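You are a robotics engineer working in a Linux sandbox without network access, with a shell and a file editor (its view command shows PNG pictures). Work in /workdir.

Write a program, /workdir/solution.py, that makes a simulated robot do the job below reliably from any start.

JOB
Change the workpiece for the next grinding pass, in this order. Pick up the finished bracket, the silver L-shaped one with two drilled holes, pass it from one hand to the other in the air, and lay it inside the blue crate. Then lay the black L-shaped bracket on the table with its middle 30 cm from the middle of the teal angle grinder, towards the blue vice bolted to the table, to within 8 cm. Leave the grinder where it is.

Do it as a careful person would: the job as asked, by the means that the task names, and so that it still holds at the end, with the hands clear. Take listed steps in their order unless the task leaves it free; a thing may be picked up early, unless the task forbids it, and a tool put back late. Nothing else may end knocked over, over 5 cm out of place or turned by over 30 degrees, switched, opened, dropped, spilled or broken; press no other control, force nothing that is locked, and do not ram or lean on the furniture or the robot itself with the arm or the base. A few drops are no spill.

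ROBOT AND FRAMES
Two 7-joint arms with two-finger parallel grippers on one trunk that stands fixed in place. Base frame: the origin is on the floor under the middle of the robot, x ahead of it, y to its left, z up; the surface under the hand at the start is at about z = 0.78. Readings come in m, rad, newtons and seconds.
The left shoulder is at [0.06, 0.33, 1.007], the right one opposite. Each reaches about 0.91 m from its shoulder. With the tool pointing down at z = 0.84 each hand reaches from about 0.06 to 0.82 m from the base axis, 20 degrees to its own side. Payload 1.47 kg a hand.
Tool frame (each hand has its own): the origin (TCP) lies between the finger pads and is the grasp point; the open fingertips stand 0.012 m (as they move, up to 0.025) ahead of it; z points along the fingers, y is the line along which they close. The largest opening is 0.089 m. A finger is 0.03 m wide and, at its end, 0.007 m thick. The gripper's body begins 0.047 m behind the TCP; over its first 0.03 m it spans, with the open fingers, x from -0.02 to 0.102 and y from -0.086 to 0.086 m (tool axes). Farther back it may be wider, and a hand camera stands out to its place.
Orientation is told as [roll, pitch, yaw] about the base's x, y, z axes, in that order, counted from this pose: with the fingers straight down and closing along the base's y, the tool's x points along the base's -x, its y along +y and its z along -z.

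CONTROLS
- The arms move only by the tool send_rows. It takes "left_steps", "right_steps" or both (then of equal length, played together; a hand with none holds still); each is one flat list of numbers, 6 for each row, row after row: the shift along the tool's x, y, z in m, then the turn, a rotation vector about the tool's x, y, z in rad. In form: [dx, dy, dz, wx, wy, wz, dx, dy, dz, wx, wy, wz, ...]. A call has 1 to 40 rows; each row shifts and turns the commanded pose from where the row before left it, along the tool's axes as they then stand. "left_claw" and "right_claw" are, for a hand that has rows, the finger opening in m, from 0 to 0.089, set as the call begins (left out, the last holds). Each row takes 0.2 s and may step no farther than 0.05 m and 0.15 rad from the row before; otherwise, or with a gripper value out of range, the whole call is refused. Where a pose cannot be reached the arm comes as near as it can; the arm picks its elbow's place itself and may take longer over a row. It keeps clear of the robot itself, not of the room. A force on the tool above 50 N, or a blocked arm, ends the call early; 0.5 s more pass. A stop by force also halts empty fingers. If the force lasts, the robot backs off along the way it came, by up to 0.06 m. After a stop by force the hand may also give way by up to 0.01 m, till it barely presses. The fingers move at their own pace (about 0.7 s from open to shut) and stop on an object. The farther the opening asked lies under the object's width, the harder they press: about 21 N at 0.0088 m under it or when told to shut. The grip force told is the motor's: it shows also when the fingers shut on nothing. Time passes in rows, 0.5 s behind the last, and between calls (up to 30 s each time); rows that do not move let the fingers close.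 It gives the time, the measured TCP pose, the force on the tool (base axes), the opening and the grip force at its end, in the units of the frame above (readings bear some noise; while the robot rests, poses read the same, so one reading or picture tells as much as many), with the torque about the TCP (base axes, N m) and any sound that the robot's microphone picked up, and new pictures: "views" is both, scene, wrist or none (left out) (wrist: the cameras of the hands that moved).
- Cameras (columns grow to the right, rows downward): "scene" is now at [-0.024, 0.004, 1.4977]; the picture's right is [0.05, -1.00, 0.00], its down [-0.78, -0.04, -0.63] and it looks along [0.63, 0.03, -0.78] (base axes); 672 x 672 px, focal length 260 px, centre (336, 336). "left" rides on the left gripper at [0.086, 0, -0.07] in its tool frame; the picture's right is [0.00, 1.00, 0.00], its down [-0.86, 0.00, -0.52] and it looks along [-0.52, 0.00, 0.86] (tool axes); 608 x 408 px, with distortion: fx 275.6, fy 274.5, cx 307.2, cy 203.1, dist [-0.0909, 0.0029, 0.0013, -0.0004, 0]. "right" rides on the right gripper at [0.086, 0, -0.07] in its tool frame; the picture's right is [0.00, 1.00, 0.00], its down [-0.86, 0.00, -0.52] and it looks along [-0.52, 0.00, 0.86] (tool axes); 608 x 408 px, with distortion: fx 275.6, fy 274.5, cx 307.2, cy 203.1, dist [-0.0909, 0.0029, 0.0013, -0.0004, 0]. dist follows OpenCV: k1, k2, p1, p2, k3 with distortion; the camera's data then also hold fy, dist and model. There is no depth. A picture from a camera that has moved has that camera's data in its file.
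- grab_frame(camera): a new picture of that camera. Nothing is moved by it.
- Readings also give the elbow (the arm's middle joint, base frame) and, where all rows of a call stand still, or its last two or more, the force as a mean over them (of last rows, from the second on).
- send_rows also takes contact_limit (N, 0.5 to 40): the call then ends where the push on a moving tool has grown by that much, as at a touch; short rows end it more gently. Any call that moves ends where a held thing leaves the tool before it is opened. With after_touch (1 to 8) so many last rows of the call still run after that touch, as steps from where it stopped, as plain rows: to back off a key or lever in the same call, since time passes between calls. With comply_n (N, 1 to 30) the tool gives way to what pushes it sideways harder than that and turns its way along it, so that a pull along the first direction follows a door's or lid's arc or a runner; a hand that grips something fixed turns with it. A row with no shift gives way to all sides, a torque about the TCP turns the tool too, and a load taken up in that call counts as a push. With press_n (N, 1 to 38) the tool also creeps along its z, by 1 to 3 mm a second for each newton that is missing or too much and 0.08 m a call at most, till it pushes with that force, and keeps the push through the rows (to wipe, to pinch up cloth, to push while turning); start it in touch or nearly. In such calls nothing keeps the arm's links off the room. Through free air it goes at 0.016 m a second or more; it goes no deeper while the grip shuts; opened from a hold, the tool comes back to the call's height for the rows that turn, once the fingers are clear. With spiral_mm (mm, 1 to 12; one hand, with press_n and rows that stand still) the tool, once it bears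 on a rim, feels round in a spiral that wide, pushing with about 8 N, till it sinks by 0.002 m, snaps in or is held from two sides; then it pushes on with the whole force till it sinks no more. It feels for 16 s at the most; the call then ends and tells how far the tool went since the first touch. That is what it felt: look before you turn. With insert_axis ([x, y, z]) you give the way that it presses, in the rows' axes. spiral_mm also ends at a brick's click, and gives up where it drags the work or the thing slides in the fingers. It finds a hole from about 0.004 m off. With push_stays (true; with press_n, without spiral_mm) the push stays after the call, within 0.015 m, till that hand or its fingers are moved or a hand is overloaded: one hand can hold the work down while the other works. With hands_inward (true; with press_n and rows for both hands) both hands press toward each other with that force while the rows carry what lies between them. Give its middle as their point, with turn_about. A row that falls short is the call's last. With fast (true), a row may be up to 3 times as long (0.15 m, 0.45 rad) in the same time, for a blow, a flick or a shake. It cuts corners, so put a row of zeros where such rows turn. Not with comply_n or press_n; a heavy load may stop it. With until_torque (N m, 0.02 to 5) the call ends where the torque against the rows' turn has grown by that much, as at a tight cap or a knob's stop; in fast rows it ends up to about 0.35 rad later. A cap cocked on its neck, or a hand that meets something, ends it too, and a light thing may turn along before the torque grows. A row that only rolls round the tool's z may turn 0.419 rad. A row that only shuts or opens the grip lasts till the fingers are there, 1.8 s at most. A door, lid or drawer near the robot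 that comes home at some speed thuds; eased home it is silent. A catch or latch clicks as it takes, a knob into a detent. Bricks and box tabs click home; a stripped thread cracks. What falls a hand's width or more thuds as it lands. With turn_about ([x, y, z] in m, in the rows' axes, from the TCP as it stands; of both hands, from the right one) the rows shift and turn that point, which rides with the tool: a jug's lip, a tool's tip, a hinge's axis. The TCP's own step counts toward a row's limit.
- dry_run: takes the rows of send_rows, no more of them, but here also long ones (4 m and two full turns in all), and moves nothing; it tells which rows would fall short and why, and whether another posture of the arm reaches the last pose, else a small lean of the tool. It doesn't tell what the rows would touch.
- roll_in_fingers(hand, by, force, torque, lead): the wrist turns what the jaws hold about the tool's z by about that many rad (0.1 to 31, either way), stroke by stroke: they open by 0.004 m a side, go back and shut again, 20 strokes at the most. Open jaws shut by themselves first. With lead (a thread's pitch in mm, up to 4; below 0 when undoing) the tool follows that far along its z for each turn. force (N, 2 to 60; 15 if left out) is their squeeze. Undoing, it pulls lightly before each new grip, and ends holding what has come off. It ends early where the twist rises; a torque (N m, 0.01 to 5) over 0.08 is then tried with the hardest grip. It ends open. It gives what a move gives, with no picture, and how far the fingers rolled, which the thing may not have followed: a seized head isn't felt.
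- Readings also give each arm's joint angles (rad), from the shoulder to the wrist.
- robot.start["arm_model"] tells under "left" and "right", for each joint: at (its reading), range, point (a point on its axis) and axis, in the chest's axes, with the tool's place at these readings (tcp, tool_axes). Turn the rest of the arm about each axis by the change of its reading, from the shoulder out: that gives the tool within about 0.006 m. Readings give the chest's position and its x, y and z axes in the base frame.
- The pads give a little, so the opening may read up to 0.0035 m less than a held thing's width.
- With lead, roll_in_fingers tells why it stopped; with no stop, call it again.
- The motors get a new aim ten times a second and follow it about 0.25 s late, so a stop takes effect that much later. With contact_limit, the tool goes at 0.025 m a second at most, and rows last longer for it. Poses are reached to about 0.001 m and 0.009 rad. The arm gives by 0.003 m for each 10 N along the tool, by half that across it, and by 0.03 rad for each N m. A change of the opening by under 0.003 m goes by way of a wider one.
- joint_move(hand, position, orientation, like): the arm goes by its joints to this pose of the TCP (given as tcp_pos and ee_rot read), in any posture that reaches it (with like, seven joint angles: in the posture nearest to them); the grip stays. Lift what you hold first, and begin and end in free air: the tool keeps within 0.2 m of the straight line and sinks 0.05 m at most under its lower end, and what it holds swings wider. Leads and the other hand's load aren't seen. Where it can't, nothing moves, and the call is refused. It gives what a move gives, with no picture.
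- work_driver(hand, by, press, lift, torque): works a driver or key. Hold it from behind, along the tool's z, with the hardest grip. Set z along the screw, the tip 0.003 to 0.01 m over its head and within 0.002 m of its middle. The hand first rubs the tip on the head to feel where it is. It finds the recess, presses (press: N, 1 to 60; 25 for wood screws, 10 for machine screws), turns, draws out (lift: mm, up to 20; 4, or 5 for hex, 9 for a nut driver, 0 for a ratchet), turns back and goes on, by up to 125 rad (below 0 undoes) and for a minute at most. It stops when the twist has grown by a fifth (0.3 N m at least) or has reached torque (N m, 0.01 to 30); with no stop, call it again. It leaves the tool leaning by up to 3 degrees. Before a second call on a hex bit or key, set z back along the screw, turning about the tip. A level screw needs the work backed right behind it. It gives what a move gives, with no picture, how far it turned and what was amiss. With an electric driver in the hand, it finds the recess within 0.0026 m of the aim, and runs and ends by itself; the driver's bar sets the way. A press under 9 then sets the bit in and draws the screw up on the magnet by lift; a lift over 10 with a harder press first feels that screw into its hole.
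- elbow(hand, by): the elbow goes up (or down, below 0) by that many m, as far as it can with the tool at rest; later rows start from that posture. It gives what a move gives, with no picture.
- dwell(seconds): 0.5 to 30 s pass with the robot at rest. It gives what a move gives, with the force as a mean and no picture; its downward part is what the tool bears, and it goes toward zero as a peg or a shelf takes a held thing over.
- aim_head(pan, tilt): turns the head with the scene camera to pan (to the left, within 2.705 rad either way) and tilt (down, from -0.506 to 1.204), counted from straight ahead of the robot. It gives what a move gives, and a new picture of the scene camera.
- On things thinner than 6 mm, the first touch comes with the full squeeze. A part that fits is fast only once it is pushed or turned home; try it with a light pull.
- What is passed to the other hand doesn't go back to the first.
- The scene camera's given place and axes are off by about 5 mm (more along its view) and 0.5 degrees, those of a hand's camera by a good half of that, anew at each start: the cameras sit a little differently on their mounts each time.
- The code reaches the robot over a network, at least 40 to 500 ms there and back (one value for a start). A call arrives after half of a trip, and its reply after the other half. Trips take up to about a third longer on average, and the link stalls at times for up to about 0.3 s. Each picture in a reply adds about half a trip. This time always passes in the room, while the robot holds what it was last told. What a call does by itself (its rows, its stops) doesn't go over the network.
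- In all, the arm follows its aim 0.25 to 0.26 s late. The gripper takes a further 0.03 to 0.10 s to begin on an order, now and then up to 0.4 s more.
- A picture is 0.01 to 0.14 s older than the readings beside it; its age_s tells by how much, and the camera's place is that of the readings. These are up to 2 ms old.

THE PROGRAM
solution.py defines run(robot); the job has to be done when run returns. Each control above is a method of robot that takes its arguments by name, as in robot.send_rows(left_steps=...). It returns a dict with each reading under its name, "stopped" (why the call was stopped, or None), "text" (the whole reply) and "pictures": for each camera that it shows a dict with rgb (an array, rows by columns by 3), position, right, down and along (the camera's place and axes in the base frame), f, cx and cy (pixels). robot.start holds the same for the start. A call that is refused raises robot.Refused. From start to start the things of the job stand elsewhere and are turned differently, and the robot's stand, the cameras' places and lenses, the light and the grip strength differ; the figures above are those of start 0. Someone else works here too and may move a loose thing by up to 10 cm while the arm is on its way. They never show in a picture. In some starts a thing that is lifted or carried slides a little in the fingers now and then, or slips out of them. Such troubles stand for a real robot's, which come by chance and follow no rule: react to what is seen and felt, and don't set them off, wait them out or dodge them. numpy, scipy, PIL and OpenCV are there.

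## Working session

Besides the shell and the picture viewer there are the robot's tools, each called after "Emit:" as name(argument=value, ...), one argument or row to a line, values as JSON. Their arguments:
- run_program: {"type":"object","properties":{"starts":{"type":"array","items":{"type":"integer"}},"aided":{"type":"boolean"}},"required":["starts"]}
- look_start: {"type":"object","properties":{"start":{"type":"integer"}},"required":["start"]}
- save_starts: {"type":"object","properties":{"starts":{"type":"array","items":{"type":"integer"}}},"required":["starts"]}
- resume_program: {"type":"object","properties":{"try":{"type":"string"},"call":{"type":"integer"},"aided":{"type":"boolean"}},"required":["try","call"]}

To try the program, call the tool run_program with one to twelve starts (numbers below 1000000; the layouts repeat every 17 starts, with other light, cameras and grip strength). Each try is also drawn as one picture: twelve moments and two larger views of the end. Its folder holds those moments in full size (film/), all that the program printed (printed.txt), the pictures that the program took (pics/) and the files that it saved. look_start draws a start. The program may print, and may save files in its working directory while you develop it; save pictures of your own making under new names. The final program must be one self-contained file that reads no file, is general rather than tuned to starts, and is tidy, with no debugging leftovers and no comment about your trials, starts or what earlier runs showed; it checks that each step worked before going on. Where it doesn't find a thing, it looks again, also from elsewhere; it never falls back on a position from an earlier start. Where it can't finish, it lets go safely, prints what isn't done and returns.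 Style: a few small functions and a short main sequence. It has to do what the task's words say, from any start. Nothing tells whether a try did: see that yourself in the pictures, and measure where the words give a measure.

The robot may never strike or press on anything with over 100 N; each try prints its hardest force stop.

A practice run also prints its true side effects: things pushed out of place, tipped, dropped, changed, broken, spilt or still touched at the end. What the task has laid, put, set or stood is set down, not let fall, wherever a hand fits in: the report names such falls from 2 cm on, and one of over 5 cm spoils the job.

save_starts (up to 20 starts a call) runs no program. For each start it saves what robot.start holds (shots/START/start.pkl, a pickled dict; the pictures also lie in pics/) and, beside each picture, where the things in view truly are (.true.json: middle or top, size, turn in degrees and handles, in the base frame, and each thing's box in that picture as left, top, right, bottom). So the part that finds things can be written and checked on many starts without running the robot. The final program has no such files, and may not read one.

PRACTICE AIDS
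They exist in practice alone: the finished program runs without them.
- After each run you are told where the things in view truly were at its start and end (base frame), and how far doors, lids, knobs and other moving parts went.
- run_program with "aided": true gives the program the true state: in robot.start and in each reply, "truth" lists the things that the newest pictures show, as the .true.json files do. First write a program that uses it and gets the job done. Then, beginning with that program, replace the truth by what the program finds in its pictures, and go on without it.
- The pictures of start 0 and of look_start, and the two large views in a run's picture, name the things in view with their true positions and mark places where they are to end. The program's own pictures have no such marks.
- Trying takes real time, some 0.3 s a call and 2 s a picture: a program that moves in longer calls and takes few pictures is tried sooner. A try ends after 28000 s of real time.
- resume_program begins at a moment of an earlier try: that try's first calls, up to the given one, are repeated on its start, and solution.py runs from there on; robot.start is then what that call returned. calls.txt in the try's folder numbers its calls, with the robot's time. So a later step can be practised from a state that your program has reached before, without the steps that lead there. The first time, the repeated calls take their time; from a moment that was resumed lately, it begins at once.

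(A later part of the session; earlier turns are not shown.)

Emit:
run_program(
  starts=[30,31,32,33,101,202,303,404,505,606,707,808],
)

```text
start 30: the program ran to its end; ended at 163 s after 62 calls; force stops 0; side effects: none; picture: runs/008_start30/film.png
truly, at the start (base frame, m): drilled steel bracket middle [0.335, 0.05, 0.793], turned -83.0 degrees; finished parts crate middle [0.401, 0.43, 0.842], turned -90.0 degrees; black steel bracket middle [0.781, 0.236, 0.793], turned -177.0 degrees; work table top [0.6, 0.0, 0.78], turned -90.0 degrees; spindle lock button middle [0.426, -0.195, 0.87], slid to -0.0 (shut 0.0, open 0.004); grinder switch middle [0.339, -0.166, 0.832], slid to -0.0 (shut 0.0, open 0.01); angle grinder middle [0.323, -0.202, 0.824], turned 9.0 degrees; coarse grinding disc middle [0.443, -0.183, 0.797], turned 9.0 degrees
truly, at the end (base frame, m): drilled steel bracket middle [0.339, 0.435, 0.808], turned 150.0 degrees; finished parts crate middle [0.401, 0.43, 0.842], turned -90.0 degrees; black steel bracket middle [0.483, 0.055, 0.793], turned 102.0 degrees; work table top [0.6, 0.0, 0.78], turned -90.0 degrees
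truly, parts that move: spindle lock button slides from 0 (shut) to 4 (open) mm: -0 at the start, -0 to -0 on the way, -0 at the end; grinder switch slides from 0 (shut) to 10 (open) mm: -0 at the start, -0 to -0 on the way, -0 at the end
solution.py:314: RuntimeWarning: All-NaN slice encountered
  return np.nanmedian(view.colours(tops)[..., 0]) - np.nanmedian(view.colours(around)[..., 0])
Done.

start 31: the program ran to its end; ended at 160 s after 58 calls; force stops 0; side effects: none; picture: runs/008_start31/film.png
truly, at the start (base frame, m): drilled steel bracket middle [0.335, 0.1, 0.793], turned -83.0 degrees; finished parts crate middle [0.401, 0.48, 0.842], turned -90.0 degrees; black steel bracket middle [0.723, 0.034, 0.793], turned 28.0 degrees; work table top [0.6, 0.05, 0.78], turned -90.0 degrees; spindle lock button middle [0.426, -0.145, 0.87], slid to -0.0 (shut 0.0, open 0.004); grinder switch middle [0.339, -0.116, 0.832], slid to -0.0 (shut 0.0, open 0.01); angle grinder middle [0.323, -0.152, 0.824], turned 9.0 degrees; coarse grinding disc middle [0.443, -0.133, 0.797], turned 9.0 degrees
truly, at the end (base frame, m): drilled steel bracket middle [0.342, 0.484, 0.808], turned 150.0 degrees; finished parts crate middle [0.401, 0.48, 0.842], turned -90.0 degrees; black steel bracket middle [0.479, 0.107, 0.793], turned 68.0 degrees; work table top [0.6, 0.05, 0.78], turned -90.0 degrees
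truly, parts that move: spindle lock button slides from 0 (shut) to 4 (open) mm: -0 at the start, -0 to -0 on the way, -0 at the end; grinder switch slides from 0 (shut) to 10 (open) mm: -0 at the start, -0 to -0 on the way, -0 at the end
solution.py:314: RuntimeWarning: All-NaN slice encountered
  return np.nanmedian(view.colours(tops)[..., 0]) - np.nanmedian(view.colours(around)[..., 0])
Done.

start 32: the program ran to its end; ended at 182 s after 58 calls; force stops 0; side effects: none; picture: runs/008_start32/film.png
truly, at the start (base frame, m): drilled steel bracket middle [0.335, 0.0, 0.793], turned -83.0 degrees; finished parts crate middle [0.401, 0.38, 0.842], turned -90.0 degrees; black steel bracket middle [0.677, -0.037, 0.793], turned -45.0 degrees; work table top [0.6, -0.05, 0.78], turned -90.0 degrees; spindle lock button middle [0.427, -0.245, 0.87], slid to -0.0 (shut 0.0, open 0.004); grinder switch middle [0.34, -0.215, 0.832], slid to -0.0 (shut 0.0, open 0.01); coarse grinding disc middle [0.444, -0.233, 0.797], turned 9.0 degrees; angle grinder middle [0.324, -0.251, 0.824], turned 9.0 degrees; tube offcut middle [0.655, 0.55, 0.792], turned 10.0 degrees; spigot tube middle [0.71, 0.485, 0.79], turned 7.0 degrees; tube offcut middle [0.74, 0.57, 0.792], turned -70.0 degrees; tube offcut middle [0.7, 0.635, 0.792], turned -30.0 degrees
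truly, at the end (base frame, m): drilled steel bracket middle [0.337, 0.399, 0.808], turned 150.0 degrees; finished parts crate middle [0.401, 0.38, 0.842], turned -90.0 degrees; black steel bracket middle [0.496, 0.02, 0.793], turned -115.0 degrees; work table top [0.6, -0.05, 0.78], turned -90.0 degrees
truly, parts that move: spindle lock button slides from 0 (shut) to 4 (open) mm: -0 at the start, -0 to -0 on the way, -0 at the end; grinder switch slides from 0 (shut) to 10 (open) mm: -0 at the start, -0 to -0 on the way, -0 at the end
solution.py:314: RuntimeWarning: All-NaN slice encountered
  return np.nanmedian(view.colours(tops)[..., 0]) - np.nanmedian(view.colours(around)[..., 0])
Done.

start 33: the program ran to its end; ended at 154 s after 58 calls; force stops 0; side effects: none; picture: runs/008_start33/film.png
truly, at the start (base frame, m): drilled steel bracket middle [0.385, 0.1, 0.793], turned -83.0 degrees; finished parts crate middle [0.451, 0.48, 0.842], turned -90.0 degrees; black steel bracket middle [0.74, -0.041, 0.793], turned -3.0 degrees; work table top [0.65, 0.05, 0.78], turned -90.0 degrees; spindle lock button middle [0.475, -0.145, 0.87], slid to -0.0 (shut 0.0, open 0.004); grinder switch middle [0.388, -0.116, 0.832], slid to -0.0 (shut 0.0, open 0.01); angle grinder middle [0.373, -0.152, 0.824], turned 9.0 degrees; coarse grinding disc middle [0.493, -0.133, 0.797], turned 9.0 degrees
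truly, at the end (base frame, m): drilled steel bracket middle [0.388, 0.48, 0.808], turned 150.0 degrees; finished parts crate middle [0.451, 0.48, 0.842], turned -90.0 degrees; black steel bracket middle [0.533, 0.108, 0.793], turned -3.0 degrees; work table top [0.65, 0.05, 0.78], turned -90.0 degrees
truly, parts that move: spindle lock button slides from 0 (shut) to 4 (open) mm: -0 at the start, -0 to -0 on the way, -0 at the end; grinder switch slides from 0 (shut) to 10 (open) mm: -0 at the start, -0 to -0 on the way, -0 at the end
Done.

start 101: the program ran to its end; ended at 180 s after 58 calls; force stops 0; side effects: none; picture: runs/008_start101/film.png
truly, at the start (base frame, m): drilled steel bracket middle [0.385, 0.1, 0.793], turned -83.0 degrees; finished parts crate middle [0.451, 0.48, 0.842], turned -90.0 degrees; black steel bracket middle [0.74, -0.041, 0.793], turned -3.0 degrees; work table top [0.65, 0.05, 0.78], turned -90.0 degrees; spindle lock button middle [0.475, -0.145, 0.87], slid to -0.0 (shut 0.0, open 0.004); grinder switch middle [0.388, -0.116, 0.832], slid to -0.0 (shut 0.0, open 0.01); angle grinder middle [0.373, -0.152, 0.824], turned 9.0 degrees; coarse grinding disc middle [0.493, -0.133, 0.797], turned 9.0 degrees
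truly, at the end (base frame, m): drilled steel bracket middle [0.4, 0.487, 0.808], turned 160.0 degrees; finished parts crate middle [0.451, 0.48, 0.842], turned -90.0 degrees; black steel bracket middle [0.533, 0.111, 0.793], turned -3.0 degrees; work table top [0.65, 0.05, 0.78], turned -90.0 degrees
truly, parts that move: spindle lock button slides from 0 (shut) to 4 (open) mm: -0 at the start, -0 to -0 on the way, -0 at the end; grinder switch slides from 0 (shut) to 10 (open) mm: -0 at the start, -0 to -0 on the way, -0 at the end
Done.

start 202: the program ran to its end; ended at 166 s after 58 calls; force stops 0; side effects: none; picture: runs/008_start202/film.png
truly, at the start (base frame, m): drilled steel bracket middle [0.335, 0.0, 0.793], turned -83.0 degrees; finished parts crate middle [0.401, 0.38, 0.842], turned -90.0 degrees; black steel bracket middle [0.677, -0.038, 0.793], turned -45.0 degrees; work table top [0.6, -0.05, 0.78], turned -90.0 degrees; spindle lock button middle [0.427, -0.245, 0.87], slid to -0.0 (shut 0.0, open 0.004); grinder switch middle [0.34, -0.215, 0.832], slid to -0.0 (shut 0.0, open 0.01); angle grinder middle [0.324, -0.251, 0.824], turned 9.0 degrees; coarse grinding disc middle [0.444, -0.233, 0.797], turned 9.0 degrees
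truly, at the end (base frame, m): drilled steel bracket middle [0.339, 0.383, 0.808], turned 150.0 degrees; finished parts crate middle [0.401, 0.38, 0.842], turned -90.0 degrees; black steel bracket middle [0.487, 0.006, 0.793], turned -114.0 degrees; work table top [0.6, -0.05, 0.78], turned -90.0 degrees
truly, parts that move: spindle lock button slides from 0 (shut) to 4 (open) mm: -0 at the start, -0 to -0 on the way, -0 at the end; grinder switch slides from 0 (shut) to 10 (open) mm: -0 at the start, -0 to -0 on the way, -0 at the end
solution.py:314: RuntimeWarning: All-NaN slice encountered
  return np.nanmedian(view.colours(tops)[..., 0]) - np.nanmedian(view.colours(around)[..., 0])
Done.

start 303: the program ran to its end; ended at 161 s after 58 calls; force stops 0; side effects: none; picture: runs/008_start303/film.png
truly, at the start (base frame, m): drilled steel bracket middle [0.335, 0.1, 0.793], turned -83.0 degrees; finished parts crate middle [0.401, 0.48, 0.842], turned -90.0 degrees; black steel bracket middle [0.723, 0.034, 0.793], turned 28.0 degrees; work table top [0.6, 0.05, 0.78], turned -90.0 degrees; spindle lock button middle [0.426, -0.145, 0.87], slid to -0.0 (shut 0.0, open 0.004); grinder switch middle [0.339, -0.116, 0.832], slid to -0.0 (shut 0.0, open 0.01); coarse grinding disc middle [0.443, -0.133, 0.797], turned 9.0 degrees; angle grinder middle [0.323, -0.152, 0.824], turned 9.0 degrees; tube offcut middle [0.655, 0.65, 0.792], turned 10.0 degrees; spigot tube middle [0.71, 0.585, 0.79], turned 7.0 degrees
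truly, at the end (base frame, m): drilled steel bracket middle [0.354, 0.484, 0.808], turned 160.0 degrees; finished parts crate middle [0.401, 0.48, 0.842], turned -90.0 degrees; black steel bracket middle [0.481, 0.111, 0.793], turned 68.0 degrees; work table top [0.6, 0.05, 0.78], turned -90.0 degrees
truly, parts that move: spindle lock button slides from 0 (shut) to 4 (open) mm: -0 at the start, -0 to -0 on the way, -0 at the end; grinder switch slides from 0 (shut) to 10 (open) mm: -0 at the start, -0 to -0 on the way, -0 at the end
Done.

start 404: the program ran to its end; ended at 170 s after 58 calls; force stops 0; side effects: none; picture: runs/008_start404/film.png
truly, at the start (base frame, m): drilled steel bracket middle [0.335, 0.05, 0.793], turned -83.0 degrees; finished parts crate middle [0.401, 0.43, 0.842], turned -90.0 degrees; black steel bracket middle [0.781, 0.236, 0.793], turned -177.0 degrees; work table top [0.6, 0.0, 0.78], turned -90.0 degrees; spindle lock button middle [0.426, -0.195, 0.87], slid to -0.0 (shut 0.0, open 0.004); grinder switch middle [0.339, -0.166, 0.832], slid to -0.0 (shut 0.0, open 0.01); angle grinder middle [0.323, -0.202, 0.824], turned 9.0 degrees; coarse grinding disc middle [0.443, -0.183, 0.797], turned 9.0 degrees
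truly, at the end (base frame, m): drilled steel bracket middle [0.337, 0.432, 0.808], turned 150.0 degrees; finished parts crate middle [0.401, 0.43, 0.842], turned -90.0 degrees; black steel bracket middle [0.482, 0.053, 0.793], turned 102.0 degrees; work table top [0.6, 0.0, 0.78], turned -90.0 degrees
truly, parts that move: spindle lock button slides from 0 (shut) to 4 (open) mm: -0 at the start, -0 to -0 on the way, -0 at the end; grinder switch slides from 0 (shut) to 10 (open) mm: -0 at the start, -0 to -0 on the way, -0 at the end
Done.

start 505: the program ran to its end; ended at 160 s after 58 calls; force stops 0; side effects: none; picture: runs/008_start505/film.png
truly, at the start (base frame, m): drilled steel bracket middle [0.335, 0.05, 0.793], turned -83.0 degrees; finished parts crate middle [0.401, 0.43, 0.842], turned -90.0 degrees; black steel bracket middle [0.762, 0.058, 0.793], turned 13.0 degrees; work table top [0.6, 0.0, 0.78], turned -90.0 degrees; spindle lock button middle [0.426, -0.195, 0.87], slid to -0.0 (shut 0.0, open 0.004); grinder switch middle [0.339, -0.166, 0.832], slid to -0.0 (shut 0.0, open 0.01); angle grinder middle [0.323, -0.202, 0.824], turned 9.0 degrees; coarse grinding disc middle [0.443, -0.183, 0.797], turned 9.0 degrees; tube offcut middle [0.655, 0.6, 0.792], turned 10.0 degrees; spigot tube middle [0.71, 0.535, 0.79], turned 7.0 degrees
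truly, at the end (base frame, m): drilled steel bracket middle [0.352, 0.433, 0.808], turned 160.0 degrees; finished parts crate middle [0.401, 0.43, 0.842], turned -90.0 degrees; black steel bracket middle [0.488, 0.061, 0.793], turned 3.0 degrees; work table top [0.6, 0.0, 0.78], turned -90.0 degrees
truly, parts that move: spindle lock button slides from 0 (shut) to 4 (open) mm: -0 at the start, -0 to -0 on the way, -0 at the end; grinder switch slides from 0 (shut) to 10 (open) mm: -0 at the start, -0 to -0 on the way, -0 at the end
solution.py:314: RuntimeWarning: All-NaN slice encountered
  return np.nanmedian(view.colours(tops)[..., 0]) - np.nanmedian(view.colours(around)[..., 0])
Done.

start 606: the program ran to its end; ended at 159 s after 58 calls; force stops 0; side effects: none; picture: runs/008_start606/film.png
truly, at the start (base frame, m): drilled steel bracket middle [0.335, 0.05, 0.793], turned -83.0 degrees; finished parts crate middle [0.401, 0.43, 0.842], turned -90.0 degrees; black steel bracket middle [0.777, -0.024, 0.793], turned 96.0 degrees; work table top [0.6, 0.0, 0.78], turned -90.0 degrees; spindle lock button middle [0.426, -0.195, 0.87], slid to -0.0 (shut 0.0, open 0.004); grinder switch middle [0.339, -0.166, 0.832], slid to -0.0 (shut 0.0, open 0.01); angle grinder middle [0.323, -0.202, 0.824], turned 9.0 degrees; coarse grinding disc middle [0.443, -0.183, 0.797], turned 9.0 degrees
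truly, at the end (base frame, m): drilled steel bracket middle [0.352, 0.437, 0.808], turned 160.0 degrees; finished parts crate middle [0.401, 0.43, 0.842], turned -90.0 degrees; black steel bracket middle [0.496, 0.054, 0.793], turned 66.0 degrees; work table top [0.6, 0.0, 0.78], turned -90.0 degrees
truly, parts that move: spindle lock button slides from 0 (shut) to 4 (open) mm: -0 at the start, -0 to -0 on the way, -0 at the end; grinder switch slides from 0 (shut) to 10 (open) mm: -0 at the start, -0 to -0 on the way, -0 at the end
Done.

start 707: the program ran to its end; ended at 154 s after 58 calls; force stops 0; side effects: none; picture: runs/008_start707/film.png
truly, at the start (base frame, m): drilled steel bracket middle [0.289, -0.001, 0.793], turned 83.0 degrees; finished parts crate middle [0.401, 0.38, 0.842], turned -90.0 degrees; black steel bracket middle [0.761, 0.21, 0.793], turned 115.0 degrees; work table top [0.6, -0.05, 0.78], turned -90.0 degrees; spindle lock button middle [0.426, -0.245, 0.87], slid to -0.0 (shut 0.0, open 0.004); grinder switch middle [0.34, -0.215, 0.832], slid to -0.0 (shut 0.0, open 0.01); angle grinder middle [0.324, -0.251, 0.824], turned 8.0 degrees; coarse grinding disc middle [0.444, -0.234, 0.797], turned 8.0 degrees
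truly, at the end (base frame, m): drilled steel bracket middle [0.452, 0.383, 0.807], turned -50.0 degrees; finished parts crate middle [0.401, 0.38, 0.842], turned -90.0 degrees; black steel bracket middle [0.486, 0.006, 0.793], turned 75.0 degrees; work table top [0.6, -0.05, 0.78], turned -90.0 degrees
truly, parts that move: spindle lock button slides from 0 (shut) to 4 (open) mm: -0 at the start, -0 to -0 on the way, -0 at the end; grinder switch slides from 0 (shut) to 10 (open) mm: -0 at the start, -0 to -0 on the way, -0 at the end
solution.py:314: RuntimeWarning: All-NaN slice encountered
  return np.nanmedian(view.colours(tops)[..., 0]) - np.nanmedian(view.colours(around)[..., 0])
Done.

start 808: the program ran to its end; ended at 159 s after 58 calls; force stops 0; side effects: none; picture: runs/008_start808/film.png
truly, at the start (base frame, m): drilled steel bracket middle [0.335, 0.0, 0.793], turned -83.0 degrees; finished parts crate middle [0.401, 0.38, 0.842], turned -90.0 degrees; black steel bracket middle [0.77, 0.086, 0.793], turned -81.0 degrees; work table top [0.6, -0.05, 0.78], turned -90.0 degrees; spindle lock button middle [0.427, -0.245, 0.87], slid to -0.0 (shut 0.0, open 0.004); grinder switch middle [0.34, -0.215, 0.832], slid to -0.0 (shut 0.0, open 0.01); angle grinder middle [0.324, -0.251, 0.824], turned 9.0 degrees; coarse grinding disc middle [0.444, -0.233, 0.797], turned 9.0 degrees
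truly, at the end (base frame, m): drilled steel bracket middle [0.351, 0.384, 0.808], turned 150.0 degrees; finished parts crate middle [0.401, 0.38, 0.842], turned -90.0 degrees; black steel bracket middle [0.486, -0.006, 0.793], turned -101.0 degrees; work table top [0.6, -0.05, 0.78], turned -90.0 degrees
truly, parts that move: spindle lock button slides from 0 (shut) to 4 (open) mm: -0 at the start, -0 to -0 on the way, -0 at the end; grinder switch slides from 0 (shut) to 10 (open) mm: -0 at the start, -0 to -0 on the way, -0 at the end
Done.
```

```bash
cd /workdir; ls runs/008_start30; cat runs/008_start30/printed.txt | cut -c1-200; head -c 600 runs/008_start30/calls.txt; for d in runs/008_*; do echo $d $(grep -E ' n1 .*w0.02' $d/trace.txt | sed -E 's/.*send_ (.) n1 (p\[[^]]*\]) (hd[-0-9]*) (w[0-9.]*) (g[0-9]*).*/\1 \2 \3 \5 |/'); done
```

```text
calls.txt
film
film.png
pics
printed.txt
solution.py
trace.txt
solution.py:314: RuntimeWarning: All-NaN slice encountered
  return np.nanmedian(view.colours(tops)[..., 0]) - np.nanmedian(view.colours(around)[..., 0])
Done.
1 3.6 s joint_move
2 4.5 s send_rows
3 8.5 s joint_move
4 10.1 s send_rows
5 11.3 s aim_head
6 11.7 s grab_frame
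7 20.3 s joint_move
8 20.5 s grab_frame
9 26.1 s joint_move
10 27.9 s send_rows
11 28.0 s grab_frame
12 37.6 s send_rows
13 37.8 s grab_frame
14 39.3 s send_rows
15 42.3 s send_rows
16 43.6 s send_rows
17 49.5 s send_rows
18 51.8 s send_rows
19 51.9 s grab_frame
20 55.2 s send_rows
21 58.0 s send_rows
22 59.3 s send_rows
23 60.3 s send_rows
24 61.7 s send_rows
25 64.9 s send_rows
26 68.9 s send_rows
27 74.4 s send_rows
28 74.5 s grab_frame
29 84.5 s send_rows
30 86.7 s send_rows
31 runs/008_start101 r p[0.438 0.188 0.807] hd6 g28 | l p[0.478 0.106 1.05 ] hd0 g28 | r p[0.655 0.004 0.811] hd87 g28 |
runs/008_start202 r p[0.388 0.09 0.808] hd7 g25 | l p[0.478 0.025 1.049] hd0 g24 | l p[0.643 0.052 0.809] hd46 g25 |
runs/008_start30 r p[0.392 0.144 0.807] hd7 g28 | l p[0.476 0.086 1.05 ] hd-1 g28 | l p[0.822 0.132 0.814] hd3 g28 |
runs/008_start303 r p[0.383 0.189 0.806] hd6 g28 | l p[0.477 0.114 1.05 ] hd-0 g28 | l p[0.627 0.032 0.809] hd-61 g28 |
runs/008_start31 r p[0.392 0.19 0.807] hd7 g23 | l p[0.48 0.114 1.051] hd-2 g23 | l p[0.625 0.031 0.81 ] hd-62 g24 |
runs/008_start32 r p[0.386 0.091 0.808] hd7 g23 | l p[0.509 0.049 1.048] hd-0 g23 | l p[0.64 0.053 0.809] hd45 g23 |
runs/008_start33 r p[0.439 0.188 0.806] hd6 g28 | l p[0.478 0.106 1.051] hd-0 g27 | r p[0.659 0.005 0.809] hd87 g28 |
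runs/008_start404 r p[0.388 0.137 0.808] hd6 g28 | l p[0.479 0.098 1.05 ] hd-5 g28 | l p[0.823 0.133 0.811] hd2 g28 |
runs/008_start505 r p[0.388 0.142 0.806] hd6 g28 | l p[0.476 0.088 1.051] hd-0 g28 | l p[0.668 0.084 0.81 ] hd-77 g28 |
runs/008_start606 r p[0.39 0.14 0.807] hd6 g28 | l p[0.476 0.073 1.048] hd-2 g28 | r p[ 0.736 -0.114 0.812] hd6 g28 |
runs/008_start707 r p[ 0.221 -0.072 0.806] hd-8 g28 | l p[0.423 0.028 1.051] hd1 g28 | l p[0.752 0.11 0.812] hd25 g28 |
runs/008_start808 r p[0.384 0.095 0.807] hd6 g27 | l p[0.478 0.033 1.05 ] hd-2 g28 | l p[0.795 0.179 0.811] hd9 g28 |
```

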